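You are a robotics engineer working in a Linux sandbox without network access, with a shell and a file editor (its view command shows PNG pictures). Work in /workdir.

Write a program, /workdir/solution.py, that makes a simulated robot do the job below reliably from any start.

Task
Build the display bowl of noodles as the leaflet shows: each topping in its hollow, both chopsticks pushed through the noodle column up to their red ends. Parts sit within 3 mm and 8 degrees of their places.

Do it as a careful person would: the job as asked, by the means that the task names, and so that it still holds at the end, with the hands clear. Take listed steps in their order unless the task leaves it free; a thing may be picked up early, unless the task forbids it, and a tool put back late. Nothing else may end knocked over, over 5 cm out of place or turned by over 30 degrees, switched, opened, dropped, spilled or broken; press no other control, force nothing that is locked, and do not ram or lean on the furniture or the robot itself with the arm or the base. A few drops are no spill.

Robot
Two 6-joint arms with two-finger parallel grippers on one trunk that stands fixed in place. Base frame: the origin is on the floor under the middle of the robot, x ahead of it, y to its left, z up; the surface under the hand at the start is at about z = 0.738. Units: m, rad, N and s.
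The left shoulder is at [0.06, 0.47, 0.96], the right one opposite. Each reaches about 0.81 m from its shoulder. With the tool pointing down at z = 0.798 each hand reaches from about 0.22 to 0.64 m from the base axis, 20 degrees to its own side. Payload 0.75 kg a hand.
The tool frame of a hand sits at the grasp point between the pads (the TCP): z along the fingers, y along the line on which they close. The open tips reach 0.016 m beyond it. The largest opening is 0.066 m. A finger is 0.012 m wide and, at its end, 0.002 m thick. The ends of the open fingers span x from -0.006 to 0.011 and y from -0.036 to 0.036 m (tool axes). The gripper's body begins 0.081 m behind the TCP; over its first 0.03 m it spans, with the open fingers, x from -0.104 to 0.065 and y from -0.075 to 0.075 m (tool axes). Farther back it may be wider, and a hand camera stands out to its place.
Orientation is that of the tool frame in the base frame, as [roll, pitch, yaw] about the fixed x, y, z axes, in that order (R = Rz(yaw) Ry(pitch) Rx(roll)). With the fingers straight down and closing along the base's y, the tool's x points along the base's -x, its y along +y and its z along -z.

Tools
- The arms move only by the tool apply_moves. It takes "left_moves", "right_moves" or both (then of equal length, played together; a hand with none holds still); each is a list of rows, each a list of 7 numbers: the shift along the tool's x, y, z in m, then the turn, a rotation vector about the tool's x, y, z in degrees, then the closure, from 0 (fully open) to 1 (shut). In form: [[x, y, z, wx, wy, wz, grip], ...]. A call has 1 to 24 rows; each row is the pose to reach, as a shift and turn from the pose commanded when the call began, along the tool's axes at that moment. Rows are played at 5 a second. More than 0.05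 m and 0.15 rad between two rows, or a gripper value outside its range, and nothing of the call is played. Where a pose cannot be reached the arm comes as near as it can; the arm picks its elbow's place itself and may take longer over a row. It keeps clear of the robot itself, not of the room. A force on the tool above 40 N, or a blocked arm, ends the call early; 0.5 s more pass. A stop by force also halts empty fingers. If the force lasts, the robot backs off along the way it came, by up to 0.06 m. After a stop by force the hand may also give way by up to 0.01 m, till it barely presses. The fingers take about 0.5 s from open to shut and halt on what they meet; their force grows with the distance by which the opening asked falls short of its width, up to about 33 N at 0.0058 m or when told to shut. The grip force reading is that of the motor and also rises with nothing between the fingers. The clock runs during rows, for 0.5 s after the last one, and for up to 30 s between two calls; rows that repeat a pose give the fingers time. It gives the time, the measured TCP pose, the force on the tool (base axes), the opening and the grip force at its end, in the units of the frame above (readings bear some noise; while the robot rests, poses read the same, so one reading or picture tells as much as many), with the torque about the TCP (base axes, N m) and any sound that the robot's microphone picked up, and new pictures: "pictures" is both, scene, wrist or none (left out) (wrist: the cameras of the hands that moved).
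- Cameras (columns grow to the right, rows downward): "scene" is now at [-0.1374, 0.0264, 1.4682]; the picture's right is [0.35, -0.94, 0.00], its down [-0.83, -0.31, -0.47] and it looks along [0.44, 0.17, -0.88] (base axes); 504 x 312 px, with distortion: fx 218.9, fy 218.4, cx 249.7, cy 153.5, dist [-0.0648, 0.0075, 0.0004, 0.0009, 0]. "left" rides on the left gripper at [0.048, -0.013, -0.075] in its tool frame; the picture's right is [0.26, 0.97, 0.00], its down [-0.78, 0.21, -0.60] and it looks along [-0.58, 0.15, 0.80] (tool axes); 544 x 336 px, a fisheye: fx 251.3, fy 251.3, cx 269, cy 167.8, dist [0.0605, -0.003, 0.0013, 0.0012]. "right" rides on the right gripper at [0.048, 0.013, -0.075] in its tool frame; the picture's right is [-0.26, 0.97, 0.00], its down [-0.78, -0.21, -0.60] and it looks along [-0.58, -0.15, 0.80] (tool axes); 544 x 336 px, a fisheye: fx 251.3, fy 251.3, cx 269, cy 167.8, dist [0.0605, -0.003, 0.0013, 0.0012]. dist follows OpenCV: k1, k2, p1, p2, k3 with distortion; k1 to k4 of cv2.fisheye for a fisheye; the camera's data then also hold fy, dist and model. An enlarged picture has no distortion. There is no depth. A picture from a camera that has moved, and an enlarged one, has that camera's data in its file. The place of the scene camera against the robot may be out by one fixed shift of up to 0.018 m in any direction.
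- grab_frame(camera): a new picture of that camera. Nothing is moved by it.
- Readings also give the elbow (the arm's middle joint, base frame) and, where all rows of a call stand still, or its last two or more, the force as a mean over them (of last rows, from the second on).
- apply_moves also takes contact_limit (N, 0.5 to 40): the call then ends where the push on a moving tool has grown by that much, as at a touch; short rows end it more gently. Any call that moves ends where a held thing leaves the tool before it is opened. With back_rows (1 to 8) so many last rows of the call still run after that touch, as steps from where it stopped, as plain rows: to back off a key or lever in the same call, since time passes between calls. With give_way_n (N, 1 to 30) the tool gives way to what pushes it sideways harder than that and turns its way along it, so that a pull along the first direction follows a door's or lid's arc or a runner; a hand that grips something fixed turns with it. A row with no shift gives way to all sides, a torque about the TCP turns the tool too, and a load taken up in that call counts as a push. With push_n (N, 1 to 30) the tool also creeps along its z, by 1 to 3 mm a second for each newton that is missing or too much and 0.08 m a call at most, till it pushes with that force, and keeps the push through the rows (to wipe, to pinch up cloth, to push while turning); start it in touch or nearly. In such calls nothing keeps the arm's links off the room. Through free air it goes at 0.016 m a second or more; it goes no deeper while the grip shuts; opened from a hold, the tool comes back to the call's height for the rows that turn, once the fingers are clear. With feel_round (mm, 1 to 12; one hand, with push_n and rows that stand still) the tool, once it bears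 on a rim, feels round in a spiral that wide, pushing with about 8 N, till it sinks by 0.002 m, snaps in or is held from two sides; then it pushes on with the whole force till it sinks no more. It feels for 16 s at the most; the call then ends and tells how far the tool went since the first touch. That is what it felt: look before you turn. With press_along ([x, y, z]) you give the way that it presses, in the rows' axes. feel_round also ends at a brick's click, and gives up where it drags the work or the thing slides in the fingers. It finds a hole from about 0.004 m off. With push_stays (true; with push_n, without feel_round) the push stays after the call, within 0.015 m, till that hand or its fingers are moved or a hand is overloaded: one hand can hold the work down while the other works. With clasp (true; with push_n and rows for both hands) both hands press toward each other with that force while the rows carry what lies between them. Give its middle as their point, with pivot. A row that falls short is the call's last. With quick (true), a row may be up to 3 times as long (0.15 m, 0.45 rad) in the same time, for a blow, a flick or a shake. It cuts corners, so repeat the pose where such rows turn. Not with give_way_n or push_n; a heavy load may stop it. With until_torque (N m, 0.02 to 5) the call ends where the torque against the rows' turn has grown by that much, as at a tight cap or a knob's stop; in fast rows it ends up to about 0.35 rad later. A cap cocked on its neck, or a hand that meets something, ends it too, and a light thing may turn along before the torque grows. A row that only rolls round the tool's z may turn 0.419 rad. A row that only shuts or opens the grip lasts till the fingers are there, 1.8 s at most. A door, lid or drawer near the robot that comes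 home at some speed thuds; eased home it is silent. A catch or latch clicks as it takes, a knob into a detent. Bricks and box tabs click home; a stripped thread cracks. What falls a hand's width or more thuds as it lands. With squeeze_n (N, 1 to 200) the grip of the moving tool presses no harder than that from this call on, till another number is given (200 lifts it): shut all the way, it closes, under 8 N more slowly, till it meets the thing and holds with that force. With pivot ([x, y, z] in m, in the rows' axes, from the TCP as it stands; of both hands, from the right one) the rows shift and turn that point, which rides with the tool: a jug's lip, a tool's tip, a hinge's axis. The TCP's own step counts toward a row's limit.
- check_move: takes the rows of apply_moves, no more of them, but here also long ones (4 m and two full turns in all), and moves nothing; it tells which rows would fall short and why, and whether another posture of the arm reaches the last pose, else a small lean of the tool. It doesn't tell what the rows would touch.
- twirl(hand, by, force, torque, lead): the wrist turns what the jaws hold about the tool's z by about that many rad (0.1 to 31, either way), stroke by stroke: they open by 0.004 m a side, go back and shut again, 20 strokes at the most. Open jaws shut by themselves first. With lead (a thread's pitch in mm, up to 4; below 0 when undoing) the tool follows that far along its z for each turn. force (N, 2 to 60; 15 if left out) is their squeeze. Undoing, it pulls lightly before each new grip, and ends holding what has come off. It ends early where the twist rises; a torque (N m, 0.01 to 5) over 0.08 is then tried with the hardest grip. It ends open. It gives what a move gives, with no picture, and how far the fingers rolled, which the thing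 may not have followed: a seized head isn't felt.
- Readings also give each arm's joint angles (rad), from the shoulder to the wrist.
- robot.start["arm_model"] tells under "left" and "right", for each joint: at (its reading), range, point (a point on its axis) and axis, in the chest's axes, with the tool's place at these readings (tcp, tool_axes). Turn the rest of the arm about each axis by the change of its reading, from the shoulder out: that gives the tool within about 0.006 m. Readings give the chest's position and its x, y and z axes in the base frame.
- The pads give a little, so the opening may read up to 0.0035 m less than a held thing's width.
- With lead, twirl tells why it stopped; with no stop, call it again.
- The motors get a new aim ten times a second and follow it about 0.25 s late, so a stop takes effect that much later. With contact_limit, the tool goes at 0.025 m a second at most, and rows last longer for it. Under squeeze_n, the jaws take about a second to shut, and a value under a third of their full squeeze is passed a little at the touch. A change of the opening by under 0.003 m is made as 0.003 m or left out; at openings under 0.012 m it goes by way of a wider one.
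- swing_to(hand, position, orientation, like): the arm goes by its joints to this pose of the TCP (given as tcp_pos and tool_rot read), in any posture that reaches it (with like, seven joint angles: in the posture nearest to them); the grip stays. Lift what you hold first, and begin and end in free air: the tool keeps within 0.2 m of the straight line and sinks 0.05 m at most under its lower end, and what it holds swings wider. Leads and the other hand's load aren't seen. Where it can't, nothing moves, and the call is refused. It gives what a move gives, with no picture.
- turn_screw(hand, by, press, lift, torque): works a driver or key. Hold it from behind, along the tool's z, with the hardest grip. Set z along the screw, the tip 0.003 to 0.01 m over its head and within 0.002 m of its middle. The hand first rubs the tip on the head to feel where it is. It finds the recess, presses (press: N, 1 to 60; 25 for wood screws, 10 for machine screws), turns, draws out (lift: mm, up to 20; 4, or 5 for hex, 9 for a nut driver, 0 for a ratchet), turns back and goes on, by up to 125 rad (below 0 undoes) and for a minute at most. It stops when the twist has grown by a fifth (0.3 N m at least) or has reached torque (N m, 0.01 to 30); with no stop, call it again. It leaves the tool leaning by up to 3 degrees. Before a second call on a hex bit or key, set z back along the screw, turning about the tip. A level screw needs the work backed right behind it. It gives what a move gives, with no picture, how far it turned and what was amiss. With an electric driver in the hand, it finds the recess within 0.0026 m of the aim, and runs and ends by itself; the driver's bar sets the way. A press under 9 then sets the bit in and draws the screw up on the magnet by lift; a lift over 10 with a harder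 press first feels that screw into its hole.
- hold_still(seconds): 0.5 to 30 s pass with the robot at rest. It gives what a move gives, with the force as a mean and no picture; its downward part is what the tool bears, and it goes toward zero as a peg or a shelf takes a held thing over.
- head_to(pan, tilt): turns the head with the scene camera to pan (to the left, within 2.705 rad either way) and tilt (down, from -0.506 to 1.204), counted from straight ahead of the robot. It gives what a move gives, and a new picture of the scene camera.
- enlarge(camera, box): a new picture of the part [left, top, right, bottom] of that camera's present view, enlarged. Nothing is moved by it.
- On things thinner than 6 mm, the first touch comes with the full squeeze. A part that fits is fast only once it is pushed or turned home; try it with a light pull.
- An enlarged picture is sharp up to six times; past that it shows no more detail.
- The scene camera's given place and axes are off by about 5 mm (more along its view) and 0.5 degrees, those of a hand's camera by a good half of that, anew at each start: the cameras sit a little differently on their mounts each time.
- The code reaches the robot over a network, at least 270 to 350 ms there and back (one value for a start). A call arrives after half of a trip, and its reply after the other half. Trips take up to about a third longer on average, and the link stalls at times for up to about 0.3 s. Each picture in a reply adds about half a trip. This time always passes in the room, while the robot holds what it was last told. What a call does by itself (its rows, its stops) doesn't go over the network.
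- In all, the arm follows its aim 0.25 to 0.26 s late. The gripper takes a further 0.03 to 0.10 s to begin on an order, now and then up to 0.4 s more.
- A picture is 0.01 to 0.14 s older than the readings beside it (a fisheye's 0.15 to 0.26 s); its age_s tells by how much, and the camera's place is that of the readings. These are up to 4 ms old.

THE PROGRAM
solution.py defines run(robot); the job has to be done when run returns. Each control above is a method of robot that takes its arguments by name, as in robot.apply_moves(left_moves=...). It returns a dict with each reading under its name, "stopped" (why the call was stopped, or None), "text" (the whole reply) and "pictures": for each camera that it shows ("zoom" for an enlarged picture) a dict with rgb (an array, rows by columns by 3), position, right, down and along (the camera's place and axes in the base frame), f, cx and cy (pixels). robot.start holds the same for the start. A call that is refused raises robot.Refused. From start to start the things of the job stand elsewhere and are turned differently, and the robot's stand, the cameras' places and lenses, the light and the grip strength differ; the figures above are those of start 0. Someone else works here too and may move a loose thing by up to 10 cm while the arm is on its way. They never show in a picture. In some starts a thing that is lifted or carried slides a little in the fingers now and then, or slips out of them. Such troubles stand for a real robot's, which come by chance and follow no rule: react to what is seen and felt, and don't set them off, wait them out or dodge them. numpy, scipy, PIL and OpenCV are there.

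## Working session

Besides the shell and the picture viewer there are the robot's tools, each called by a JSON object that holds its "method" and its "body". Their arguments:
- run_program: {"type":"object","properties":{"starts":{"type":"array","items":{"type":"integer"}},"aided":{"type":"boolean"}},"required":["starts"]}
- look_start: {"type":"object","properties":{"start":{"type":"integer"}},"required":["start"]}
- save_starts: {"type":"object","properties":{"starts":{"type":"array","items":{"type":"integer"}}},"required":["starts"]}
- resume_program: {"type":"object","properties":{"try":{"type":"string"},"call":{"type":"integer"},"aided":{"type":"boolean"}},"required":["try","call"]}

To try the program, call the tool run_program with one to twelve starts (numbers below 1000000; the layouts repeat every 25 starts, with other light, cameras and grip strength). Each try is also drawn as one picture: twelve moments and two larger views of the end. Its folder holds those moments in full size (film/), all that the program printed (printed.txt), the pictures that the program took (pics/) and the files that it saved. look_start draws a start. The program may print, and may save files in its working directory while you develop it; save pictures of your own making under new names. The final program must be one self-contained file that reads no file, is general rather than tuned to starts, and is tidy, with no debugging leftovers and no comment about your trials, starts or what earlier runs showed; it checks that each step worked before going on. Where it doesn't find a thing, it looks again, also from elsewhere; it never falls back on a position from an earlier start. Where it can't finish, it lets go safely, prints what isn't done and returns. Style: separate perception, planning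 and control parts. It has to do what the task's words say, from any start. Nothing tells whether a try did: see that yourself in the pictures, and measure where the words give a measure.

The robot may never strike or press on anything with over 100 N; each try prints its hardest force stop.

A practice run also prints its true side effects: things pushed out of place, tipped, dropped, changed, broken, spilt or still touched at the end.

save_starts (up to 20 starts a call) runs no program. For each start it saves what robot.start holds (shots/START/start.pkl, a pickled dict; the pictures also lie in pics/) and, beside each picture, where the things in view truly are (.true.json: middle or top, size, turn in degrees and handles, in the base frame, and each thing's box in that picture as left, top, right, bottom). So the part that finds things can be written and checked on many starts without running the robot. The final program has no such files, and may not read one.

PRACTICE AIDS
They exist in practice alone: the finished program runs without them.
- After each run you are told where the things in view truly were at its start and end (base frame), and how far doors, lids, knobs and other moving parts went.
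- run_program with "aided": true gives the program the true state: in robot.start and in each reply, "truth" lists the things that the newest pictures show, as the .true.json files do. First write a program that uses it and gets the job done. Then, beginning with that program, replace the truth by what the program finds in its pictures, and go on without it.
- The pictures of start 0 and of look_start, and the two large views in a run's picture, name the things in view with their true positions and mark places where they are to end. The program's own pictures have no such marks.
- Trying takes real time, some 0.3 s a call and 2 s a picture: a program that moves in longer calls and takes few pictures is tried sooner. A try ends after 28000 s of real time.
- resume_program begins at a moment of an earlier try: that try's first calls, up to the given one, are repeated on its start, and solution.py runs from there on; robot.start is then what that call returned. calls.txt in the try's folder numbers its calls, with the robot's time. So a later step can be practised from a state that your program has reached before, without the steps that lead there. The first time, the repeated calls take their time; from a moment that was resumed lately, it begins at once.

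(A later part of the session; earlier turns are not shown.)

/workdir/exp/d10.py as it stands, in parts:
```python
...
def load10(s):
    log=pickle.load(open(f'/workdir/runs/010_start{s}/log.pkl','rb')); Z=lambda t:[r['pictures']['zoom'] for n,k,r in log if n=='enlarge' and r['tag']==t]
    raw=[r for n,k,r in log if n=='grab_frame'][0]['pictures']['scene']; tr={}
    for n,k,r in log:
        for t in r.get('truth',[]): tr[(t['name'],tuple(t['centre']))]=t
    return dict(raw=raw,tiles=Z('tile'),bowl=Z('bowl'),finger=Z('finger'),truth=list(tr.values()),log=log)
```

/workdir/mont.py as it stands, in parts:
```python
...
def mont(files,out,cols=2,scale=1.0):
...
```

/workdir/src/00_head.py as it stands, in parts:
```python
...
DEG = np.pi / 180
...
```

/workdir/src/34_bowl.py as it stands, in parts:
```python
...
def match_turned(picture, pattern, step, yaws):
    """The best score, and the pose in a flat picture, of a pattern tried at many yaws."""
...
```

```bash
cd /workdir && cat src/25_kinematics.py src/30_view.py src/32_edges.py src/34_bowl.py; cat exp/lib.py exp/d10.py exp/t_bowl.py
```

```text
# ======================================================================================
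# The arms as a model
# ======================================================================================

SIDES = ('left', 'right')
MIRROR = {'left': -1.0, 'right': 1.0}
SHOULDER = {'left': np.array([0.06, 0.47, 0.96]), 'right': np.array([0.06, -0.47, 0.96])}
UPPER_ARM = np.array([0.05955, 0.0, 0.3])
FOREARM = 0.3
HAND = 0.1997
JOINT_LOW = np.array([-2.9, -1.7, 0.1, -2.9, 0.15, -2.95])
JOINT_HIGH = np.array([2.9, 1.2, 2.95, 2.9, 2.1, 2.95])


def arm_frames(side, joints):
    """The elbow's place and the tool's pose for any array of six joint angles."""
    q = np.moveaxis(np.asarray(joints, float), -1, 0)
    sign = MIRROR[side]
    upper = about(2, sign * q[0]) @ about(1, q[1])
    lower = upper @ about(1, q[2])
    elbow = SHOULDER[side] + upper @ UPPER_ARM
    tool = np.zeros(q.shape[1:] + (4, 4))
    tool[..., :3, :3] = lower @ about(2, sign * q[3]) @ about(1, q[4]) @ about(2, sign * q[5])
    tool[..., :3, 3] = elbow + FOREARM * lower[..., 2] + HAND * tool[..., :3, 2]
    tool[..., 3, 3] = 1
    return elbow, tool


def forward(side, joints):
    return arm_frames(side, joints)[1]


def backward(side, tool):
    """The joint angles, elbow up and wrist bent down, of tool poses; NaN beyond reach."""
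    sign = MIRROR[side]
    wrist = tool[..., :3, 3] - HAND * tool[..., :3, 2] - SHOULDER[side]
    span, upper, crook = length(wrist), length(UPPER_ARM), np.arctan2(UPPER_ARM[0], UPPER_ARM[2])
    with np.errstate(invalid='ignore'):
        at_shoulder = np.arccos((upper ** 2 + span ** 2 - FOREARM ** 2) / (2 * upper * span))
        at_wrist = np.arccos((FOREARM ** 2 + span ** 2 - upper ** 2) / (2 * FOREARM * span))
    waist = np.arctan2(wrist[..., 1], wrist[..., 0])
    shoulder = np.arctan2(length(wrist[..., :2]), wrist[..., 2]) - at_shoulder - crook
    elbow = at_shoulder + at_wrist + crook
    rest = np.swapaxes(about(2, waist) @ about(1, shoulder + elbow), -1, -2) @ tool[..., :3, :3]
    return np.stack([sign * waist, shoulder, elbow, sign * np.arctan2(rest[..., 1, 2], rest[..., 0, 2]),
                     np.arccos(np.clip(rest[..., 2, 2], -1, 1)),
                     sign * np.arctan2(rest[..., 2, 1], -rest[..., 2, 0])], -1)


def tool_pose(position, azimuth, lean=0.0, roll=0.0):
    """A tool that points down and leans toward the azimuth, rolled about its own axis."""
    return pose_of(position, about(2, azimuth) @ about(1, np.pi - lean) @ about(2, roll))


def read_tool(reply, side):
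    return pose_of(reply[side + '_tcp_pos'], Rotation.from_euler('xyz', reply[side + '_tool_rot']).as_matrix())


def weight_levers(side, joints):
    """How hard the arm's weight bears on each joint, as a lever in metres."""
    elbow, tool = arm_frames(side, joints)
    wrist = tool[..., :3, 3] - HAND * tool[..., :3, 2]
    hand = tool[..., :3, 3] - 0.6 * HAND * tool[..., :3, 2]
    out = heading(MIRROR[side] * np.asarray(joints)[..., 0])
    elbow, wrist, hand = (((p - SHOULDER[side]) * out).sum(-1) for p in (elbow, wrist, hand))
    levers = np.zeros(np.shape(joints))
    levers[..., 1] = 0.4 * elbow + 0.2 * wrist + 0.4 * hand
    levers[..., 2] = 0.33 * (wrist - elbow) + 0.67 * (hand - elbow)
    levers[..., 4] = hand - wrist
    return levers


# ======================================================================================
# Perception: pictures
# ======================================================================================

class View:
    """A picture with its lens, the camera's pose, and the solids that block its sight."""

    def __init__(self, picture, pose=None, blockers=()):
        self.rgb = picture['rgb']
        self.focal = np.array([picture['f'], picture.get('fy', picture['f'])])
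        self.centre = np.array([picture['cx'], picture['cy']])
        self.lens = picture.get('model')
        self.dist = picture.get('dist')
        self.size = np.array(self.rgb.shape[1::-1])
        self.pose = told_pose(picture) if pose is None else pose
        self.blockers = list(blockers)
        self._smooth = {}

    def pixels(self, points):
        """Where points given in the camera's frame show."""
        x, y, z = np.moveaxis(points, -1, 0)
        k = self.dist
        if self.lens == 'fisheye':
            off = np.hypot(x, y) + 1e-12
            angle = np.arctan2(off, z)
            gain = angle * np.polyval([k[3], k[2], k[1], k[0], 1], angle ** 2) / off
            return np.stack([x * gain, y * gain], -1) * self.focal + self.centre
        x, y = x / np.maximum(z, 1e-4), y / np.maximum(z, 1e-4)
        if self.lens == 'radial':
            square = np.minimum(x * x + y * y, 4.0)
            gain = np.polyval([k[4], k[1], k[0], 1], square)
            x, y = (x * gain + 2 * k[2] * x * y + k[3] * (square + 2 * x * x),
                    y * gain + 2 * k[3] * x * y + k[2] * (square + 2 * y * y))
        return np.stack([x, y], -1) * self.focal + self.centre

    def project(self, points):
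        return self.pixels(moved(inverse(self.pose), points))

    def rays(self, pixels):
        """Unit rays through pixels, in the camera's frame."""
        flat = (np.asarray(pixels, float) - self.centre) / self.focal
        if self.lens == 'fisheye':
            k = self.dist
            angle = off = length(flat) + 1e-12
            for _ in range(8):
                angle = off / np.polyval([k[3], k[2], k[1], k[0], 1], angle ** 2)
            return np.concatenate([flat * (np.sin(angle) / off)[..., None], np.cos(angle)[..., None]], -1)
        ray = np.concatenate([flat, np.ones(flat.shape[:-1] + (1,))], -1)
        for _ in range(8 if self.lens == 'radial' else 0):
            ray[..., :2] += (pixels - self.pixels(ray)) / self.focal
        return unit(ray)

    def on_level(self, pixels, z):
        """Where the rays through pixels meet a level plane."""
        ray = self.rays(pixels) @ self.pose[:3, :3].T
        return self.eye + ray * ((z - self.eye[2]) / np.minimum(ray[..., 2], -1e-3))[..., None]

    @property
    def eye(self):
        return self.pose[:3, 3]

    def pixel_size(self, point):
        return length(point - self.eye) / self.focal[0]

    def framed(self, pixels, border=2):
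        return ((pixels > border) & (pixels < self.size - 1 - border)).all(-1)

    def blocked(self, points, margin=1.0 * MM):
        """Whether points are hidden by the solids that ride with the camera."""
        local = moved(inverse(self.pose), points)
        hidden = np.zeros(local.shape[:-1], bool)
        for hull in self.blockers:
            hidden |= hull.hides(np.zeros(3), local, margin)
        return hidden

    def smooth(self, sigma):
        if sigma not in self._smooth:
            image = self.rgb.astype(np.float32)
            self._smooth[sigma] = cv2.GaussianBlur(image, (0, 0), sigma) if sigma else image
        return self._smooth[sigma]

    def colours(self, pixels, sigma=0, rough=False):
        """The colours at a two-dimensional array of pixels."""
        pixels = pixels.astype(np.float32)
        return cv2.remap(self.smooth(sigma), pixels[..., 0], pixels[..., 1],
                         cv2.INTER_LINEAR if rough else cv2.INTER_CUBIC, borderMode=cv2.BORDER_REPLICATE)


def told_pose(picture):
    """The camera's pose as the robot tells it."""
    axes = np.c_[picture['right'], picture['down'], picture['along']]
    return pose_of(picture['position'], Rotation.from_matrix(axes).as_matrix())


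def mosaic(whole, tiles):
    """Joins enlarged parts of a view into one view, in the colours of the whole."""
    views = [View(tile, whole.pose) for tile in tiles]
    focal = np.mean([view.focal[0] for view in views])
    corners = np.vstack([(np.array([[0, 0], view.size - 1]) - view.centre) / view.focal for view in views]) * focal
    centre, size = -corners.min(0), np.ptp(corners, axis=0).astype(int)
    grid = np.stack(np.meshgrid(np.arange(size[0]), np.arange(size[1])), -1)
    total, weight = np.zeros((size[1], size[0], 3), np.float32), np.zeros((size[1], size[0]), np.float32)
    for view in views:
        sparse = np.stack(np.meshgrid(*(np.arange(12, n - 12, 8) for n in view.size)), -1)
        wanted = whole.colours(whole.pixels(view.rays(sparse)), 1.0).reshape(-1, 3)
        shown = view.colours(sparse, round(1.2 * view.focal[0] / whole.focal[0], 1)).reshape(-1, 3)
        gain = np.median((wanted + 1) / (shown + 1), 0)
        pixels = (grid - centre) / focal * view.focal + view.centre
        share = np.clip(np.minimum(pixels, view.size - 1 - pixels).min(-1), 0, 12) ** 2
        total += view.colours(pixels) * (gain * share[..., None])
        weight += share
    rgb = total / np.maximum(weight, 1e-3)[..., None]
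    return View({'rgb': rgb, 'f': focal, 'cx': centre[0], 'cy': centre[1]}, whole.pose)


# ======================================================================================
# Perception: fitting a known shape to the edges in pictures
# ======================================================================================

@dataclass
class Fit:
    """A pose, the share of the shape's lines that were found there, and its covariance."""
    pose: np.ndarray
    support: float
    spread: np.ndarray = None


def shown_points(view, shape, pose, count=220, hidden=None):
    """Points on the lines of a shape that a view shows, with the lines' directions."""
    eye = moved(inverse(pose), view.eye)
    lines = shape.lines(eye)
    sizes = length(lines[:, 1] - lines[:, 0])
    ends = np.cumsum(sizes)
    for crowd in (3, 30):
        run = (np.arange(count * crowd) + 0.5) * ends[-1] / (count * crowd)
        line = np.searchsorted(ends, run)
        along = unit(lines[line, 1] - lines[line, 0])
        points = lines[line, 1] - along * (ends[line] - run)[:, None]
        placed = moved(pose, points)
        keep = view.framed(view.project(placed), 4) & ~view.blocked(placed)
        for solid in shape.solids:
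            keep &= ~solid.hides(eye, points, -0.3 * MM)
        if hidden is not None:
            keep &= ~hidden(view, placed)
        if keep.sum() >= count:
            break
    chosen = np.flatnonzero(keep)[::max(1, keep.sum() // count)]
    return points[chosen], along[chosen]


def across_lines(view, pose, points, along):
    """The pixels of points on lines, and the directions across those lines."""
    pixels = view.project(moved(pose, points))
    way = unit(view.project(moved(pose, points + 0.1 * MM * along)) - pixels)
    return pixels, np.c_[-way[:, 1], way[:, 0]]


def edge_peaks(view, pixels, across, reach):
    """The offsets and the strengths, from 0 to 1, of the edges across each pixel."""
    stride = max(1.0, reach / 12)
    steps = np.arange(-np.ceil(reach / stride) - 2, np.ceil(reach / stride) + 3) * stride
    sideways = np.c_[across[:, 1], -across[:, 0]]
    line = pixels[:, None] + across[:, None] * steps[:, None]
    sigma = round(0.8 * stride, 1)
    colours = np.mean([view.colours(line + sideways[:, None] * s * stride, sigma) for s in (-3, -1.5, 0, 1.5, 3)], 0)
    slope = length(colours[:, 2:] - colours[:, :-2])
    before, middle, after = slope[:, :-2], slope[:, 1:-1], slope[:, 2:]
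    peak = (middle > before) & (middle >= after)
    offsets = steps[2:-2] + stride * peak * 0.5 * (after - before) / np.maximum(2 * middle - before - after, 1e-6)
    faint = 4.0 + 2.5 * np.percentile(slope, 30)
    rival = 0.35 * middle.max(1, keepdims=True)
    return offsets, peak * middle ** 2 / (middle ** 2 + faint ** 2 + rival ** 2)


def fit_edges(views, shape, pose, leeway, reach=1.5 * MM, prior=None, hidden=None):
    """Moves a shape onto the edges near it.

    The leeway is how far it may lie from the prior pose, along and about its own axes.
    """
    prior = pose if prior is None else prior
    nudges = [step_pose(step) for step in np.eye(6) * 1e-5]
    stiffness = np.diag(1 / np.square(leeway))
    for stage in (1.0, 0.5, 0.25, 0.0):
        sights = []
        for view in views:
            points, along = shown_points(view, shape, pose, hidden=hidden)
            if len(points) < 12:
                continue
            size = view.pixel_size(moved(pose, points.mean(0)))
            width = max(stage * reach / size, 4.0)
            pixels, across = across_lines(view, pose, points, along)
            sights.append((view, points, pixels, across, width, *edge_peaks(view, pixels, across, width)))
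        if not sights:
            return Fit(pose, 0.0, np.diag(np.square(leeway)))
        for narrow in (0.6, 0.45, 0.35, 0.3, 0.25):
            normal, pull, found = stiffness.copy(), -stiffness @ step_between(prior, pose), []
            for view, points, pixels, across, width, offsets, strengths in sights:
                now, *nudged = (((view.project(moved(p, points)) - pixels) * across).sum(1)
                                for p in [pose] + [pose @ nudge for nudge in nudges])
                slopes = (np.array(nudged) - now).T / 1e-5
                miss = offsets - now[:, None]
                likely = strengths * np.exp(-0.5 * (miss / (narrow * width)) ** 2)
                share = likely / (likely.sum(1, keepdims=True) + 0.25)
                trust = 0.1 / (narrow * width) ** 2
                normal += trust * (slopes.T * share.sum(1)) @ slopes
                pull += trust * slopes.T @ (share * miss).sum(1)
                found.append((strengths * (np.abs(miss) < 1.6)).max(1))
            pose = pose @ step_pose(np.linalg.solve(normal, pull))
    return Fit(pose, float(np.concatenate(found).mean()), np.linalg.inv(normal))


def edge_scores(view, shape, pose, shifts, blur, hidden=None):
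    """How well a shape meets the edges of a view at each of many shifts."""
    points, along = shown_points(view, shape, pose, 110, hidden)
    if len(points) < 12:
        return np.zeros(len(shifts))
    _, across = across_lines(view, pose, points, along)
    sigma = round(max(0.7, blur / view.pixel_size(pose[:3, 3])), 1)
    pixels = view.project(moved(pose, points) + shifts[:, None])
    slope = length(view.colours(pixels + sigma * across, sigma, True) - view.colours(pixels - sigma * across, sigma, True))
    return (view.framed(pixels) * slope / (slope + 25.0)).mean(1)


def shift_grid(reach, step, axes):
    """Shifts within a reach in the plane of two axes."""
    run = np.arange(-round(reach / step), round(reach / step) + 1) * step
    grid = np.array(list(itertools.product(run, run)))
    return grid[length(grid) <= reach * 1.01] @ np.asarray(axes)


def search_edges(view, shape, poses, shifts, blur, leeway, hidden=None, keep=3):
    """Tries poses at many shifts, fits the most promising ones and gives the best fit."""
    scores = np.array([edge_scores(view, shape, pose, shifts, blur, hidden) for pose in poses])
    fits = []
    for index in np.argsort(-scores.max(1))[:keep]:
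        start = shifted(poses[index], shifts[scores[index].argmax()])
        fits.append(fit_edges([view], shape, start, leeway, 3 * blur, hidden=hidden))
    return max(fits, key=lambda fit: fit.support)
# ======================================================================================
# Perception: the bowl
# ======================================================================================

def flat_grid(half, step):
    """Points of a square grid in the plane z = 0; rows run along y and columns along x."""
    run = np.arange(-round(half / step), round(half / step) + 1) * step
    return np.stack([*np.meshgrid(run, run), np.zeros((len(run), len(run)))], -1)


def flat_picture(view, pose, half, step):
    """A view laid flat on the plane z = 0 of a pose, and where it shows that plane."""
    pixels = view.project(moved(pose, flat_grid(half, step)))
    blur = 0.45 * step / view.pixel_size(pose[:3, 3])
    return view.colours(pixels, round(blur, 1) if blur > 0.6 else 0), view.framed(pixels)


def hollows_picture(half, step):
    """Where the bowl has hollows, on the grid of flat_picture."""
    picture = np.zeros(flat_grid(half, step).shape[:2], np.uint8)
    for each in HOLLOWS:
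        corners = (each.outline * MM / step + round(half / step)) * 16
        cv2.fillConvexPoly(picture, np.round(corners).astype(np.int32), 255, cv2.LINE_AA, 4)
    return picture / np.float32(255)


def match_turned(picture, pattern, step, yaws):
    """The best score, and the pose in a flat picture, of a pattern tried at many yaws."""
    middle = (len(pattern) - 1) / 2
    found = []
    for yaw in yaws:
        turned = cv2.warpAffine(pattern, cv2.getRotationMatrix2D((middle, middle), -yaw / DEG, 1), pattern.shape)
        _, score, _, corner = cv2.minMaxLoc(cv2.matchTemplate(picture, turned, cv2.TM_CCORR_NORMED))
        found.append((score, flat_pose(*(np.array(corner) + middle - (len(picture) - 1) / 2) * step, 0, yaw)))
    return max(found, key=lambda pair: pair[0])


def fine_detail(image, valid, low, high):
    """An image without its grain and its shading, with even contrast; zero where not valid."""
    weight = valid.astype(np.float32)

    def mean(values, sigma):
        return cv2.GaussianBlur(values * weight, (0, 0), sigma) / (cv2.GaussianBlur(weight, (0, 0), sigma) + 1e-4)

    detail = mean(image, low) - mean(image, high)
    return weight * detail / np.sqrt(mean(detail ** 2, 2 * high) + 9.0)


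def spot_empty_bowl(view, height):
    """The rough pose of the bowl, by the dark hollows in its surface."""
    step, middle = 3 * MM, flat_pose(0.47, 0, height, 0)
    picture, valid = flat_picture(view, middle, 0.5, step)
    inside = length(flat_grid(BOWL_RADIUS, step)) < BOWL_RADIUS - 3 * MM
    pattern = fine_detail(-100 * hollows_picture(BOWL_RADIUS, step), inside, 1.0, 8)
    detail = fine_detail(picture[..., 0], valid, 1.0, 8) + np.float32(0.05)
    score, pose = match_turned(detail, pattern, step, np.arange(0, 360, 4) * DEG)
    return Fit(middle @ pose, score)


def fit_empty_bowl(views, rough):
    """The exact pose of the bowl, by the edges of its hollows."""
    leeway = np.r_[np.full(3, 20 * MM), 1 * DEG, 1 * DEG, 5 * DEG]
    fit = fit_edges(views, BOWL, rough, leeway, 7 * MM)
    return fit_edges(views, BOWL, fit.pose, leeway, 2 * MM)


class Noodles:
    """The pattern on the bowl's surface as a map, by which any camera can place the bowl."""
    HALF = 128 * MM
    STAGES = ((1.0 * MM, 20), (0.4 * MM, 14))

    def __init__(self, views, bowl):
        self.maps = []
        for step, _ in self.STAGES:
            layers = [self.flatten(view, bowl, step) for view in views]
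            self.maps.append(sum(detail for detail, _ in layers) / np.maximum(sum(valid for _, valid in layers), 1))

    def flatten(self, view, bowl, step, covered=None, beyond=0.0):
        half = self.HALF + beyond
        picture, valid = flat_picture(view, bowl, half, step)
        if not beyond:
            valid &= length(flat_grid(half, step)) < NOODLE_RADIUS
        if step < 0.5 * MM:
            valid &= cv2.dilate(hollows_picture(half, step), np.ones((3, 3))) < 0.01
        if covered is not None:
            hidden = covered(view, moved(bowl, flat_grid(half, 2 * MM))).astype(np.float32)
            valid &= cv2.resize(hidden, valid.shape) < 0.01
        green = picture[..., 1]
        return fine_detail(green, valid, max(0.8, 0.5 * MM / step), 2.5 * MM / step + 1).astype(np.float32), valid

    def matches(self, view, bowl, stage, reach, covered):
        """Spots on the map, and the pixels at which the view shows them."""
        step, size = self.STAGES[stage]
        known, span = self.maps[stage], int(np.ceil(reach / step)) + 1
        seen, valid = self.flatten(view, bowl, step, covered, span * step if stage == 0 else 0.0)
        if stage:
            seen, valid = np.pad(seen, span), np.pad(valid, span)
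        spots, shifts = [], []
        for row, column in itertools.product(range(size, len(known) - size, size), repeat=2):
            patch = known[row - size:row + size + 1, column - size:column + size + 1]
            window = np.s_[row - size:row + size + 2 * span + 1, column - size:column + size + 2 * span + 1]
            if (patch != 0).mean() < 0.6 or valid[window].mean() < (0.5 if stage else 0.2):
                continue
            scores = cv2.matchTemplate(seen[window] + np.float32(0.01), patch, cv2.TM_CCORR_NORMED)
            _, best, _, (x, y) = cv2.minMaxLoc(scores)
            if best < (0.65 if stage else 0.5) or not 0 < min(x, y) <= max(x, y) < 2 * span:
                continue
            slope_y, slope_x = np.gradient(scores[y - 1:y + 2, x - 1:x + 2])
            cross = (slope_x[2, 1] - slope_x[0, 1]) / 2
            bend = np.array([[scores[y, x - 1] + scores[y, x + 1] - 2 * best, cross],
                             [cross, scores[y - 1, x] + scores[y + 1, x] - 2 * best]])
            fraction = -np.linalg.solve(bend - 1e-6 * np.eye(2), [slope_x[1, 1], slope_y[1, 1]])
            if np.abs(fraction).max() < 1:
                spots.append((np.array([column, row]) - (len(known) - 1) / 2) * step)
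                shifts.append((np.array([x, y]) - span + fraction) * step)
        return np.reshape(spots, (-1, 2)), np.reshape(shifts, (-1, 2))

    def locate(self, view, bowl, leeway, reach=3 * MM, covered=None):
        """The bowl's pose from a guess; the support is the number of spots that agree."""
        prior, agreed, spread = bowl, 0, None
        rounds = [(0, reach, 3 * MM), (0, 6 * MM, 1.2 * MM)] * (reach > 4 * MM)
        for stage, span, slack in rounds + [(1, 3.5 * MM, 0.8 * MM), (1, 1.2 * MM, 0.35 * MM)]:
            spots, shifts = self.matches(view, bowl, stage, span, covered)
            if len(spots) < 5:
                return Fit(prior, 0)
            _, good = cv2.estimateAffinePartial2D(spots / MM, (spots + shifts) / MM, ransacReprojThreshold=slack / MM)
            good = good.ravel() > 0
            if good.sum() < 5:
                return Fit(prior, 0)
            spots, shown, guess = at_height(spots, 0), moved(bowl, at_height(spots + shifts, 0)), bowl
            if stage:
                good[:] = True

            def misses(step):
                pose = guess @ step_pose(step)
                apart = np.cross(unit(moved(pose, spots[good]) - view.eye), shown[good] - view.eye)
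                return np.r_[apart.ravel() / (0.4 * slack), step_between(prior, pose) / leeway]

            result = least_squares(misses, np.zeros(6), loss='cauchy', x_scale=[MM] * 3 + [DEG] * 3, max_nfev=20)
            bowl = guess @ step_pose(result.x)
            agreed = int((length(result.fun[:-6].reshape(-1, 3)) < 2).sum())
            spread = np.linalg.inv(result.jac.T @ result.jac + 1e-9 * np.eye(6))
        return Fit(bowl, agreed, spread)

    def spot(self, view, near, reach):
        """The rough pose of the bowl, turned any way, within a reach of where it was."""
        step = self.STAGES[0][0]
        seen, _ = self.flatten(view, near, step, beyond=reach)
        score, pose = match_turned(seen + np.float32(0.05), self.maps[0].astype(np.float32), step,
                                   np.arange(0, 360, 2) * DEG)
        return Fit(near @ pose, score)


import sys,pickle,glob; sys.path.insert(0,'/workdir'); sys.path.insert(0,'/workdir/exp')
for f in sorted(glob.glob('/workdir/src/*.py')): exec(compile(open(f).read(),f,'exec'))
from mont import mont
np.set_printoptions(precision=2,suppress=True,linewidth=170)
exec(open('/workdir/exp/lib.py').read())
STARTS=[0,2,3,4,5,8,11,13,15,16,17,18]
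def load10(s):
    log=pickle.load(open(f'/workdir/runs/010_start{s}/log.pkl','rb')); Z=lambda t:[r['pictures']['zoom'] for n,k,r in log if n=='enlarge' and r['tag']==t]
    raw=[r for n,k,r in log if n=='grab_frame'][0]['pictures']['scene']; tr={}
    for n,k,r in log:
        for t in r.get('truth',[]): tr[(t['name'],tuple(t['centre']))]=t
    return dict(raw=raw,tiles=Z('tile'),bowl=Z('bowl'),finger=Z('finger'),truth=list(tr.values()),log=log)
exec(open('/workdir/exp/d10.py').read()); import time
out={}; maps={}; ims=[]
for s in STARTS:
    d=load10(s); raw=View(d['raw']); b=[t for t in d['truth'] if 'bowl' in t['name']][0]; B=flat_pose(*b['centre'][:2],b['foot_top_z'][0]+SURFACE_HEIGHT,b['yaw']*DEG)
    t0=time.time(); f=spot_empty_bowl(raw,0.81); Z=[View(z) for z in d['bowl']]; g=fit_empty_bowl(Z,f.pose); t1=time.time(); N=Noodles(Z,g.pose); t2=time.time()
    m=mosaic(raw,d['tiles']); N0=maps.setdefault(0,N); h=N.locate(m,g.pose@flat_pose(.01,-.012,0,.04),np.r_[.05,.05,.01,.01,.01,.2],0.03); t3=time.time(); k=N0.locate(m,g.pose,np.r_[.05,.05,.01,.01,.01,.2])
    print(s,round(f.support,2),round(g.support,2),(g.pose-B)[:3,3]*1e3,turn_vector(g.pose@inverse(B))/DEG,'| loc',h.support,step_between(g.pose,h.pose)*[1e3,1e3,1e3,57,57,57],k.support,np.round([t1-t0,t2-t1,t3-t2],1))
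    out[s]=g.pose; ims.append(cv2.resize(np.clip(128+50*N.maps[1],0,255).astype(np.uint8),(400,400),interpolation=cv2.INTER_AREA)[...,None].repeat(3,2))
pickle.dump(out,open('/workdir/exp/bowl10.pkl','wb')); mont(ims[:4],'pics/a.png',4,1)
```

```bash
cd /workdir && python - <<'E'
import re
p='src/34_bowl.py'; s=open(p).read()
s=s.replace("""            self.maps.append(sum(detail for detail, _ in layers) / np.maximum(sum(valid for _, valid in layers), 1))""","""            count = np.maximum(sum(valid for _, valid in layers), 1)
            self.maps.append((sum(detail for detail, _ in layers) / count).astype(np.float32))""")
s=s.replace("""match_turned(seen + np.float32(0.05), self.maps[0].astype(np.float32), step,
                                   np.arange(0, 360, 2) * DEG)""","""match_turned(seen + np.float32(0.05), self.maps[0], step, np.arange(0, 360, 2) * DEG)""")
open(p,'w').write(s)
E
cat mont.py; time python exp/t_bowl.py
```

```text
import sys,cv2,numpy as np
def mont(files,out,cols=2,scale=1.0):
    ims=[cv2.imread(f) if isinstance(f,str) else f for f in files]
    if scale!=1: ims=[cv2.resize(i,None,fx=scale,fy=scale,interpolation=cv2.INTER_CUBIC if scale>1 else cv2.INTER_AREA) for i in ims]
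    h=max(i.shape[0] for i in ims);w=max(i.shape[1] for i in ims)
    rows=-(-len(ims)//cols)
    M=np.zeros((rows*h,cols*w,3),np.uint8)
    for k,i in enumerate(ims):
        M[k//cols*h:k//cols*h+i.shape[0],k%cols*w:k%cols*w+i.shape[1]]=i
        if isinstance(files[k],str): cv2.putText(M,files[k].split('/')[-1][:-4],(k%cols*w+3,k//cols*h+12),0,0.4,(255,0,255),1)
    cv2.imwrite(out,M)
if __name__=='__main__':
    mont(sys.argv[4:],sys.argv[1],int(sys.argv[2]),float(sys.argv[3]))
0 0.78 0.85 [13.   -2.29  7.16] [-0.37  0.16  0.46] | loc 731 [ 0.    0.2   0.45 -0.08  0.05 -0.06] 730 [0.2 0.2 1.4]
2 0.82 0.87 [ -9.76 -15.47  18.02] [-0.6  -0.42 -0.04] | loc 734 [-0.19 -0.22 -0.25 -0.05 -0.11  0.04] 727 [0.2 0.2 1.3]
3 0.78 0.85 [ -8.61 -16.31  -7.07] [0.01 0.36 0.06] | loc 734 [-0.37 -0.08 -0.22 -0.03  0.05  0.05] 729 [0.2 0.2 1.5]
4 0.81 0.86 [  3.03 -20.76   2.3 ] [-0.49 -0.08  0.19] | loc 734 [-0.05 -0.29  0.16  0.01 -0.   -0.  ] 714 [0.2 0.2 1.5]
5 0.81 0.87 [ 9.56 -0.28  1.85] [0.22 0.11 0.54] | loc 732 [-0.18  0.28 -0.09  0.1   0.03  0.01] 705 [0.2 0.2 1.4]
8 0.81 0.86 [ 9.69  9.48 12.93] [ 0.28 -0.15 -0.47] | loc 734 [-0.22  0.25 -0.37  0.01  0.07  0.06] 704 [0.2 0.2 1.4]
11 0.8 0.85 [ 7.83 -8.58  5.  ] [0.03 0.13 0.22] | loc 733 [ 0.14 -0.02  0.18 -0.02  0.03 -0.01] 730 [0.2 0.2 1.4]
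13 0.78 0.82 [11.25  0.27 -2.25] [0.17 0.41 0.32] | loc 733 [ 0.22  0.4   0.83 -0.1  -0.02  0.02] 729 [0.2 0.2 1.3]
15 0.81 0.86 [15.1   0.06  6.96] [0.21 0.16 0.48] | loc 734 [-0.09  0.15  0.04  0.1   0.01 -0.02] 729 [0.2 0.2 1.3]
16 0.8 0.86 [ 1.53 12.36  5.02] [0.49 0.28 0.4 ] | loc 734 [-0.12  0.04 -0.    0.08  0.02  0.01] 720 [0.2 0.2 1.6]
17 0.82 0.86 [-3.91 13.22  0.56] [ 0.2   0.05 -0.28] | loc 733 [-0.05 -0.13  0.1  -0.12  0.05  0.04] 701 [0.2 0.1 1.3]
18 0.79 0.85 [0.49 2.47 0.34] [ 0.46 -0.16 -0.77] | loc 734 [ 0.05 -0.35  0.28 -0.03  0.03  0.02] 725 [0.2 0.2 1.4]
real	0m28.814s
user	0m34.430s
sys	0m0.651s
```

View /workdir/pics/a.png

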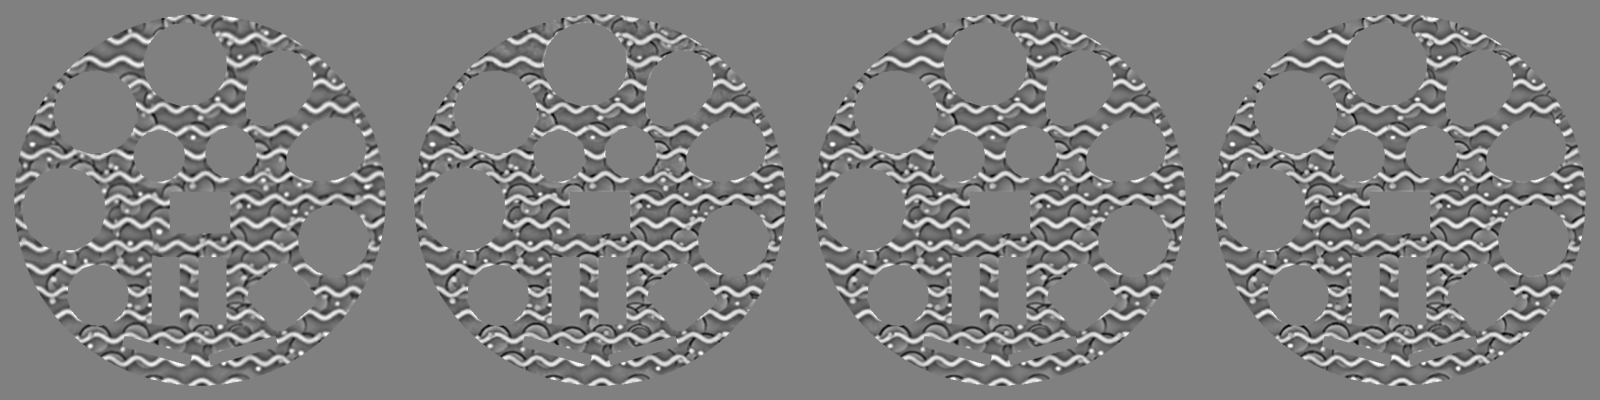

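```bash
cd /workdir; cat exp/e5.py; cat exp/e6.py; cat exp/rec.py; cat build_exp.sh; cat exp/armfit.py
```

```text
import pickle
OFF={'left':np.radians([0.26,-0.01,-0.12,-0.68,0.55,-3.45]),'right':np.radians([-0.59,0.15,-1.04,4.42,-0.44,-0.3])}
class A:
    def __init__(s,robot,h):
        s.r=robot;s.h=h; T=tool_pose([0.25,-0.55*MIRROR[h],1.05],0); s.aim=backward(h,T); s.g=0
        s.rep=robot.swing_to(hand=h,position=list(T[:3,3]),orientation=list(Rotation.from_matrix(T[:3,:3]).as_euler('xyz')))
        s.X=inverse(read_tool(robot.start,h))@told_pose(robot.start['pictures'][h])
    def go(s,q,slow=1):
        n=1
        while True:
            t=np.linspace(0,1,n+1); t=t*t*(3-2*t); Q=s.aim+(q-s.aim)*t[:,None]; T=forward(s.h,Q); D=np.array([step_between(a,b) for a,b in zip(T,T[1:])])
            if length(D[:,:3]).max()<0.045/slow and length(D[:,3:]).max()<0.14/slow: break
            n+=1
        for i in range(0,n,20):
            rows=[[*d[:3],*np.degrees(d[3:]),s.g] for d in (step_between(T[i],b) for b in T[i+1:i+21])]
            s.rep=s.r.apply_moves(**{s.h+'_moves':[list(map(float,x)) for x in rows]},pictures='none'); s.rep['aim']=Q[min(i+20,n)]; s.rep['side']=s.h
            if s.rep['stopped']: print(s.rep['stopped'])
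        s.aim=q
    def q(s): return backward(s.h,read_tool(s.rep,s.h))
def go(robot):
    tr=robot.start['truth']; zt=tr[0]['foot_top_z'][0]; arms={h:A(robot,h) for h in SIDES}; rng=np.random.default_rng(1)
    if abs(tr[0]['yaw']-90)<1:
        for h,i,daz in [('left',3,(-1,0,1)),('left',5,(-1,0,1)),('left',6,(0,0.9)),('left',8,(-0.9,-1.4)),('right',9,(0,-0.8)),('right',11,(-0.6,-1.6)),('right',13,(-1,0,0.8)),('right',10,(-0.9,-1.6))]:
            a=arms[h]; P=np.array(tr[i]['centre']); d=P-SHOULDER[h]; robot.tag='side'
            for k,da in enumerate(daz):
                T=tool_pose([0,0,0],np.arctan2(d[1],d[0])+da,0.3 if k!=1 else 0.45); T[:3,3]=P-T[:3,:3]@[-0.06,0,0.06-0.0*k]+[0,0,0.012]
                q=backward(h,T)-OFF[h]-[0,0.004,0.005,0,0,0]; u=backward(h,shifted(T,[0,0,0.1]))-OFF[h]
                if np.isnan(q).any() or np.isnan(u).any(): print('skip',i,da); continue
                a.go(u); a.go(q); Tt=forward(h,a.q()+OFF[h])@a.X
                p=dict(robot.start['pictures'][h]); p.update(position=Tt[:3,3],right=Tt[:3,0],down=Tt[:3,1],along=Tt[:3,2]); robot.hold_still(seconds=0.5)
                zoom(robot,h,p,P,48,48)['part']=i; a.go(u)
        for h in SIDES:
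            a=arms[h]; a.go(backward(h,tool_pose([0.45,-0.5*MIRROR[h],0.9],0,-0.2))); robot.tag='finger'
            for g in (0,0.4,0.7,1):
                a.g=g; a.go(a.aim); robot.hold_still(seconds=0.5); robot.enlarge(camera=h,box=[150,20,390,260])['g']=g
            a.g=0
    for h in SIDES:
        a=arms[h]; robot.tag='move'; a.go(backward(h,tool_pose([0.25,-0.55*MIRROR[h],1.05],0)))
        for k in range(9):
            while True:
                az=rng.uniform(-0.1,1.0)*MIRROR[h]; r=rng.uniform(0.25,0.72); T=tool_pose(SHOULDER[h]*[1,1,0]+r*heading(np.array(az))+[0,0,zt+rng.uniform(0.19,0.21)],az+rng.uniform(-0.7,0.7),rng.uniform(0,0.6),rng.uniform(-1.5,1.5)); q=backward(h,T)
                if (q>JOINT_LOW).all() and (q<JOINT_HIGH).all() and q[2]>0.5 and T[0,3]<0.6: break
            robot.tag='move'; a.go(q); robot.tag='lag'
            for amp,slow in ((0.05,6),(0.03,1)):
                s=rng.choice([-1,1],6); a.go(q+s*amp,slow); a.go(q+s*(amp+0.004)); a.go(q-s*amp,slow); a.go(q-s*(amp+0.002))
        robot.tag='move'; a.go(backward(h,tool_pose([0.25,-0.55*MIRROR[h],1.05],0)))
def go(robot):
    for h in SIDES:
        T=tool_pose([0.25,-0.55*MIRROR[h],1.05],0)
        robot.swing_to(hand=h,position=list(T[:3,3]),orientation=list(Rotation.from_matrix(T[:3,:3]).as_euler('xyz')))
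    robot.tag='raw'; r=robot.head_to(pan=0,tilt=0.85); r=robot.hold_still(seconds=0.5); r=robot.grab_frame(camera='scene'); v=View(r['pictures']['scene']); tr=robot.start['truth']+r['truth']
    b=[t for t in tr if 'bowl' in t['name']][0]; zt=b['foot_top_z'][0]
    robot.tag='tile'
    for xs,ys in (((0.17,0.46),0.66),((0.42,0.85),0.66)):
        P=v.project(np.array([[x,y,zt+z] for x in xs for y in (-ys,0,ys) for z in (0,0.02)])); lo,hi=P.min(0),P.max(0); print(lo,hi)
        n=int(np.ceil((hi[0]-lo[0]-8)/118))
        for u in np.linspace(lo[0],hi[0]-126,n):
            c=(lo[1]+hi[1])/2; robot.enlarge(camera='scene',box=[int(u),int(c-39),int(u)+126,int(c-39)+78])
    robot.tag='bowl'; c=v.project(np.array([*b['centre'][:2],zt+0.075]))
    for dv in (-46,-6): robot.enlarge(camera='scene',box=[int(c[0]-44),int(c[1]+dv),int(c[0]+44),int(c[1]+dv)+54])
    robot.tag='finger'
    for h in SIDES: robot.enlarge(camera=h,box=[170,50,370,250])
    if abs(b['yaw']-80)<1:
        T=tool_pose([0.25,0.55,1.05],0)
        for r_ in (0.15,0.17,0.19,0.21,0.24):
          for az in (0,-0.5,-1.0):
            out=[]
            for lean,roll in ((0,0),(0,1.57),(0,3.0),(-0.2,0),(-0.2,1.57),(-0.4,0),(0.2,0)):
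                G=tool_pose([*(SHOULDER['left']+r_*heading(np.array(az)))[:2],zt+0.024],az,lean,roll); rows=[[*d[:3],*np.degrees(d[3:]),0] for d in (step_between(T,shifted(G,[0,0,0.1])),step_between(T,G))]
                q=robot.check_move(left_moves=[list(map(float,x)) for x in rows]); out.append(q['text'][-150:].replace('\n',' ') if r_==0.17 and az==0 else 'short' in q['text'])
            print(r_,az,out)
        print({k:v for k,v in q.items() if k!='truth'})
class Rec:
    def __init__(s,robot):
        s.r=robot; s.start=robot.start; s.Refused=robot.Refused; s.log=[('start',{},robot.start)]; s.tag=None
    def __getattr__(s,n):
        def f(**k):
            r=getattr(s.r,n)(**k); r['tag']=s.tag; s.log.append((n,k,r)); return r
        return f
    def save(s): pickle.dump(s.log,open('log.pkl','wb'))
def projp(p,P):
    d=np.array(P)-p['position']
    x,y,zz=d@p['right'],d@p['down'],d@p['along']
    if p.get('model')=='fisheye':
        rr=np.hypot(x,y); th=np.arctan2(rr,zz); k=p['dist']; td=th*(1+k[0]*th**2+k[1]*th**4)
        return p['cx']+p['f']*td*x/rr,p['cy']+p['f']*td*y/rr
    return p['cx']+p['f']*x/zz, p['cy']+p['f']*y/zz
def zoom(robot,cam,p,P,w,h):
    u,v=projp(p,P); H,W=p['rgb'].shape[:2]
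    u=np.clip(u,w,W-w); v=np.clip(v,h,H-h)
    return robot.enlarge(camera=cam,box=[int(u-w),int(v-h),int(u+w),int(v+h)])
def run(robot):
    r=Rec(robot)
    try: go(r)
    finally: r.save()
#!/bin/sh
cat src/00_head.py src/10_geometry.py src/25_kinematics.py src/30_view.py > solution.py; echo "import pickle" >> solution.py; cat exp/rec.py exp/$1.py >> solution.py
import sys; sys.path.insert(0,'/workdir/exp')
from vis0 import *; from kin0 import *
np.set_printoptions(precision=2,suppress=True,linewidth=170)
D=pickle.load(open('exp/arm7.pkl','rb'))
def lever(h,q):
    e=UA*np.sin(q[1]+UB); T=fk(h,q); w=T[:3,3]-HL*T[:3,2]; rw=np.hypot(*(w-SH[h])[:2]); rt=np.hypot(*(T[:3,3]-0.1*T[:3,2]-SH[h])[:2])
    return np.array([0,0.8*e*0.6+0.6*(e+rw)/2+0.8*rt,0.6*(rw-e)/2+0.8*(rt-e),0,0.8*(rt-rw),0])
for mode in ('off','off+cam','off+cam+sag','cam'):
  for h in SH:
    d=[x for x in D if x[0]==h]
    def f(z,raw=False):
        out=[]
        for _,q,P,X,Tt in d:
            q=ik(h,P)
            T=T_of(z[15:21])@fk(h,q+z[:6]*('off' in mode)+('sag' in mode)*lever(h,q)*np.array([0,z[12],z[13],0,z[14],0]))@T_of(z[6:12]*('cam' in mode))
            out.append(np.r_[(T-Tt)[:3,3]*1000,v_of(inv(Tt)@T)[3:]*57.3])
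        if raw: return np.array(out)
        return np.r_[(np.array(out)*[1,1,1,5,5,5]).ravel(),z[:15]*5,z[15:21]*[1000,1000,1000,200,200,100]]
    s=least_squares(f,np.zeros(21)); r=f(s.x,True)
    print(mode,h,'rms',r.std(0),'off',s.x[:6]*57.3,'cam',s.x[6:12]*[1e3,1e3,1e3,57.3,57.3,57.3],'sag',s.x[12:15]*57.3)
    if mode=='off+cam+sag': print(r)
```

```bash
cd /workdir && cat > exp/t_f0.py <<'E'
exec(open('/workdir/exp/d10.py').read())
ims=[]
for s in (0,5,13):
    d=load10(s)
    for z in d['finger']: ims.append(z['rgb'][...,::-1])
mont(ims,'pics/a.png',3,0.8)
for t in d['truth'][:20]: print({k:v for k,v in t.items() if k!='box'})
E
python exp/t_f0.py; ls exp/s*.py; sed -n 1,60p exp/s7.py; cat exp/sfit.py | head -40
```

```text
{'name': 'red display bowl', 'centre': [0.576, -0.166, 0.778], 'size': [0.27, 0.27, 0.085], 'yaw': 103.0, 'tilt': 0, 'foot_top_z': [0.735, 0.82]}
{'name': 'plastic pork slice', 'centre': [0.32, -0.034, 0.743], 'size': [0.049, 0.049, 0.016], 'yaw': -30.0, 'tilt': 0, 'foot_top_z': [0.735, 0.751]}
{'name': 'plastic pork slice', 'centre': [0.396, 0.206, 0.743], 'size': [0.049, 0.049, 0.016], 'yaw': -148.0, 'tilt': 0, 'foot_top_z': [0.735, 0.751]}
{'name': 'plastic pork slice', 'centre': [0.509, 0.139, 0.743], 'size': [0.049, 0.049, 0.016], 'yaw': 69.0, 'tilt': 0, 'foot_top_z': [0.735, 0.751]}
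{'name': 'plastic egg half', 'centre': [0.293, 0.27, 0.744], 'size': [0.05, 0.036, 0.018], 'yaw': 59.0, 'tilt': 0, 'foot_top_z': [0.735, 0.753]}
{'name': 'plastic egg half', 'centre': [0.618, 0.259, 0.744], 'size': [0.05, 0.036, 0.018], 'yaw': -25.0, 'tilt': 0, 'foot_top_z': [0.735, 0.753]}
{'name': 'plastic fish cake', 'centre': [0.48, 0.071, 0.743], 'size': [0.029, 0.029, 0.016], 'yaw': -78.0, 'tilt': 0, 'foot_top_z': [0.735, 0.751]}
{'name': 'plastic fish cake', 'centre': [0.396, 0.119, 0.743], 'size': [0.029, 0.029, 0.016], 'yaw': -158.0, 'tilt': 0, 'foot_top_z': [0.735, 0.751]}
{'name': 'plastic mushroom', 'centre': [0.324, 0.101, 0.746], 'size': [0.035, 0.035, 0.021], 'yaw': -70.0, 'tilt': 0, 'foot_top_z': [0.735, 0.756]}
{'name': 'plastic sweetcorn heap', 'centre': [0.461, -0.527, 0.743], 'size': [0.041, 0.041, 0.016], 'yaw': -156.0, 'tilt': 0, 'foot_top_z': [0.735, 0.751]}
{'name': 'plastic butter cube', 'centre': [0.704, -0.42, 0.743], 'size': [0.016, 0.016, 0.016], 'yaw': -9.0, 'tilt': 0, 'foot_top_z': [0.735, 0.751]}
{'name': 'plastic spring onion heap', 'centre': [0.5, -0.617, 0.743], 'size': [0.032, 0.032, 0.016], 'yaw': 123.0, 'tilt': 0, 'foot_top_z': [0.735, 0.751]}
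{'name': 'plastic bamboo shoot', 'centre': [0.501, -0.389, 0.744], 'size': [0.04, 0.015, 0.017], 'yaw': 163.0, 'tilt': 0, 'foot_top_z': [0.735, 0.752]}
{'name': 'plastic bamboo shoot', 'centre': [0.445, -0.469, 0.744], 'size': [0.04, 0.015, 0.017], 'yaw': -160.0, 'tilt': 0, 'foot_top_z': [0.735, 0.752]}
{'name': 'plastic seaweed sheet', 'centre': [0.592, 0.048, 0.773], 'size': [0.042, 0.004, 0.068], 'yaw': -86.0, 'tilt': 0, 'foot_top_z': [0.739, 0.807]}
{'name': 'plastic seaweed sheet', 'centre': [0.586, 0.127, 0.773], 'size': [0.042, 0.004, 0.068], 'yaw': -86.0, 'tilt': 0, 'foot_top_z': [0.739, 0.807]}
exp/s1.py
exp/s2.py
exp/s3.py
exp/s4.py
exp/s5.py
exp/s6.py
exp/s7.py
exp/sfit.py
exp/shape.py
exp/show.py
exec(open('/workdir/exp/sfit.py').read())
log=pickle.load(open('/workdir/runs/009_start7/log.pkl','rb')); Z=[]
for i,(n,k,r) in enumerate(log):
    if n=='enlarge' and r['tag']=='finger':
        h=k['camera']; X=inverse(read_tool(log[0][2],h))@told_pose(log[0][2]['pictures'][h]); Z.append((h,View(r['pictures']['zoom'],X),log[i-1][2][h+'_gripper_width']))
D={0:((0,0),[(146,60),(142,126),(0,393),(0,72),(0,133)],[(618,178),(588,233),(620,402),(805,283),(805,335)]),2:((806,0),[(1128,102),None,(1037,402),(806,185),(1020,282)],[(1271,140),(1248,200),(1260,402),(1560,332),(1440,358)]),
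4:((0,403),[(142,579),(171,636),(138,804),(0,652),(0,690)],[(626,459),(630,531),(780,804),(805,471),(805,540)]),6:((806,403),[(1106,541),(1128,601),(1117,804),(806,726),(930,757)],[(1252,503),None,(1342,804),(1610,592),(1365,686)])}
def f(z):
    a,b1,b2,t0,t1,g,y0=z[:7]; out=[]
    for j,(o,L,R) in D.items():
        h,v,w=Z[j]; d=z[7:10] if h=='left' else z[10:13]
        for sg,P in ((-1,L),(1,R)):
            pr=lambda x,y,zz:v.project((np.array([x,sg*(y+y0+w*500),zz])+d)*MM); px=[None if p is None else (np.array(p)-o+0.5)/1.55-0.5+[20,170] for p in P]
            out+=list(pr(a,0,16)-px[0])
            if px[1] is not None: out+=list(pr(-a,0,16)-px[1])
            for (A,B),p in zip(((pr(-a,0,16),pr(-b2,g,-14)),(pr(a,t0,16),pr(b1,t1,-14)),(pr(a,0,16),pr(b1,g,-14))),px[2:]):
                u=unit(B-A); out.append(u[0]*(p-A)[1]-u[1]*(p-A)[0])
    return np.r_[out,(t0-0.7)*10]
s=least_squares(f,[4,12,12,0.7,14,1,0,0,0,0,0,0,0],loss='soft_l1'); print(s.x,np.abs(s.fun).mean()); print(s.fun.round(0)); print([w for _,_,w in Z])
"""dev: fit shape parameters over many views"""
exec(open('/workdir/exp/lib.py').read())
import shape as S
def reView(v,bl=()): return View(dict(rgb=v.rgb,f=v.focal[0],fy=v.focal[1],cx=v.centre[0],cy=v.centre[1],model=v.lens,dist=v.dist),v.pose,bl)
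def draw(v,sh,T,size=400,r=None,hidden=None):
    pts,_=shown_points(v,sh,T,500,hidden); P=v.project(moved(T,pts)); lo,hi=P.min(0),P.max(0); c=(lo+hi)/2; R=(hi-lo).max()*0.56+2; k=R*2/size
    im=cv2.warpAffine(v.rgb[...,::-1],np.array([[k,0,c[0]-R],[0,k,c[1]-R]]),(size,size),flags=cv2.WARP_INVERSE_MAP|cv2.INTER_CUBIC)
    for p in (P-c+R)/k: 
        if 0<=p.min() and p.max()<size-1: im[int(round(p[1])),int(round(p[0]))]=(255,255,0)
    return im
def sfit(views,build,th0,poses,sig,iters=(14,10,7,5,4,3,3),leeway=(0.6e-3,0.6e-3,0.5e-3,0.003,0.003,0.004),groups=None):
    """poses: one per group; each view has own small error"""
    names=list(th0); th=np.array([th0[k] for k in names],float); t0=th.copy(); n=len(th); groups=groups or [0]*len(views); G=max(groups)+1
    sig=np.array([sig.get(k,1.0) for k in names]); z=np.r_[th,np.zeros(4*G+6*len(views))]
    def T(z,j):
        g=z[n+4*groups[j]:][:4]; return poses[groups[j]]@flat_pose(*g[:3]*MM,g[3]*DEG)@step_pose(z[n+4*G+6*j:][:6]*leeway)
    for w in iters:
        sh=build(**dict(zip(names,z[:n]))); obs=[]
        for j,v in enumerate(views):
            p,a=shown_points(v,sh,T(z,j),300); px,ac=across_lines(v,T(z,j),p,a); o,s=edge_peaks(v,px,ac,w)
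            l=s*np.exp(-0.5*(o/(0.6*w))**2); b=l.argmax(1); i=np.arange(len(b)); ok=l[i,b]>0.2
            obs.append(((px+ac*o[i,b][:,None])[ok],ac[ok],np.sqrt(s[i,b][ok])))
        def f(z):
            sh=build(**dict(zip(names,z[:n]))); out=[]
            for j,v in enumerate(views):
                Tj=T(z,j); L=v.project(moved(Tj,sh.lines(moved(inverse(Tj),v.eye)))); e,ac,s=obs[j]; d=L[:,1]-L[:,0]; u=unit(d); nn=np.c_[-u[:,1],u[:,0]]
                r=e[:,None]-L[:,0]; t=np.clip((r*d).sum(-1)/np.maximum((d*d).sum(-1),1e-9),0,1); dist=length(r-t[...,None]*d)+8*(1-abs(ac@nn.T)); k=dist.argmin(1)
                out.append((r[np.arange(len(k)),k]*nn[k]).sum(1)*np.sign((nn[k]*ac).sum(1))*s)
            out=np.concatenate(out); c=max(0.6,w/4); out=np.sign(out)*c*np.sqrt(np.log1p((out/c)**2))
            return np.r_[out*0.5,(z[:n]-t0)/sig,z[n:n+4*G]*np.tile([0.2,0.2,0.5,0.2],G),z[n+4*G:]]
        def jac(z):
            f0=f(z); return np.array([(f(z+d)-f0)/0.01 for d in np.eye(len(z))*0.01]).T
        s=least_squares(f,z,jac,max_nfev=4); z=s.x
    sd=np.sqrt(np.diag(np.linalg.inv(s.jac.T@s.jac)))
    print('  '.join(f'{k}={z[i]:.2f}({sd[i]:.2f})' for i,k in enumerate(names)),'| pose',z[n:n+4*G],'med',np.median(abs(s.fun))*2)
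    return build(**dict(zip(names,z[:n]))),[T(z,j) for j in range(len(views))]
def ortho(v,T,z,half,res=0.1):
    g=np.arange(-half,half,res); X,Y=np.meshgrid(g,-g); return v.colours(v.project(moved(T,np.stack([X,Y,0*X+z],-1)*MM))).clip(0,255).astype(np.uint8)[...,::-1]
```

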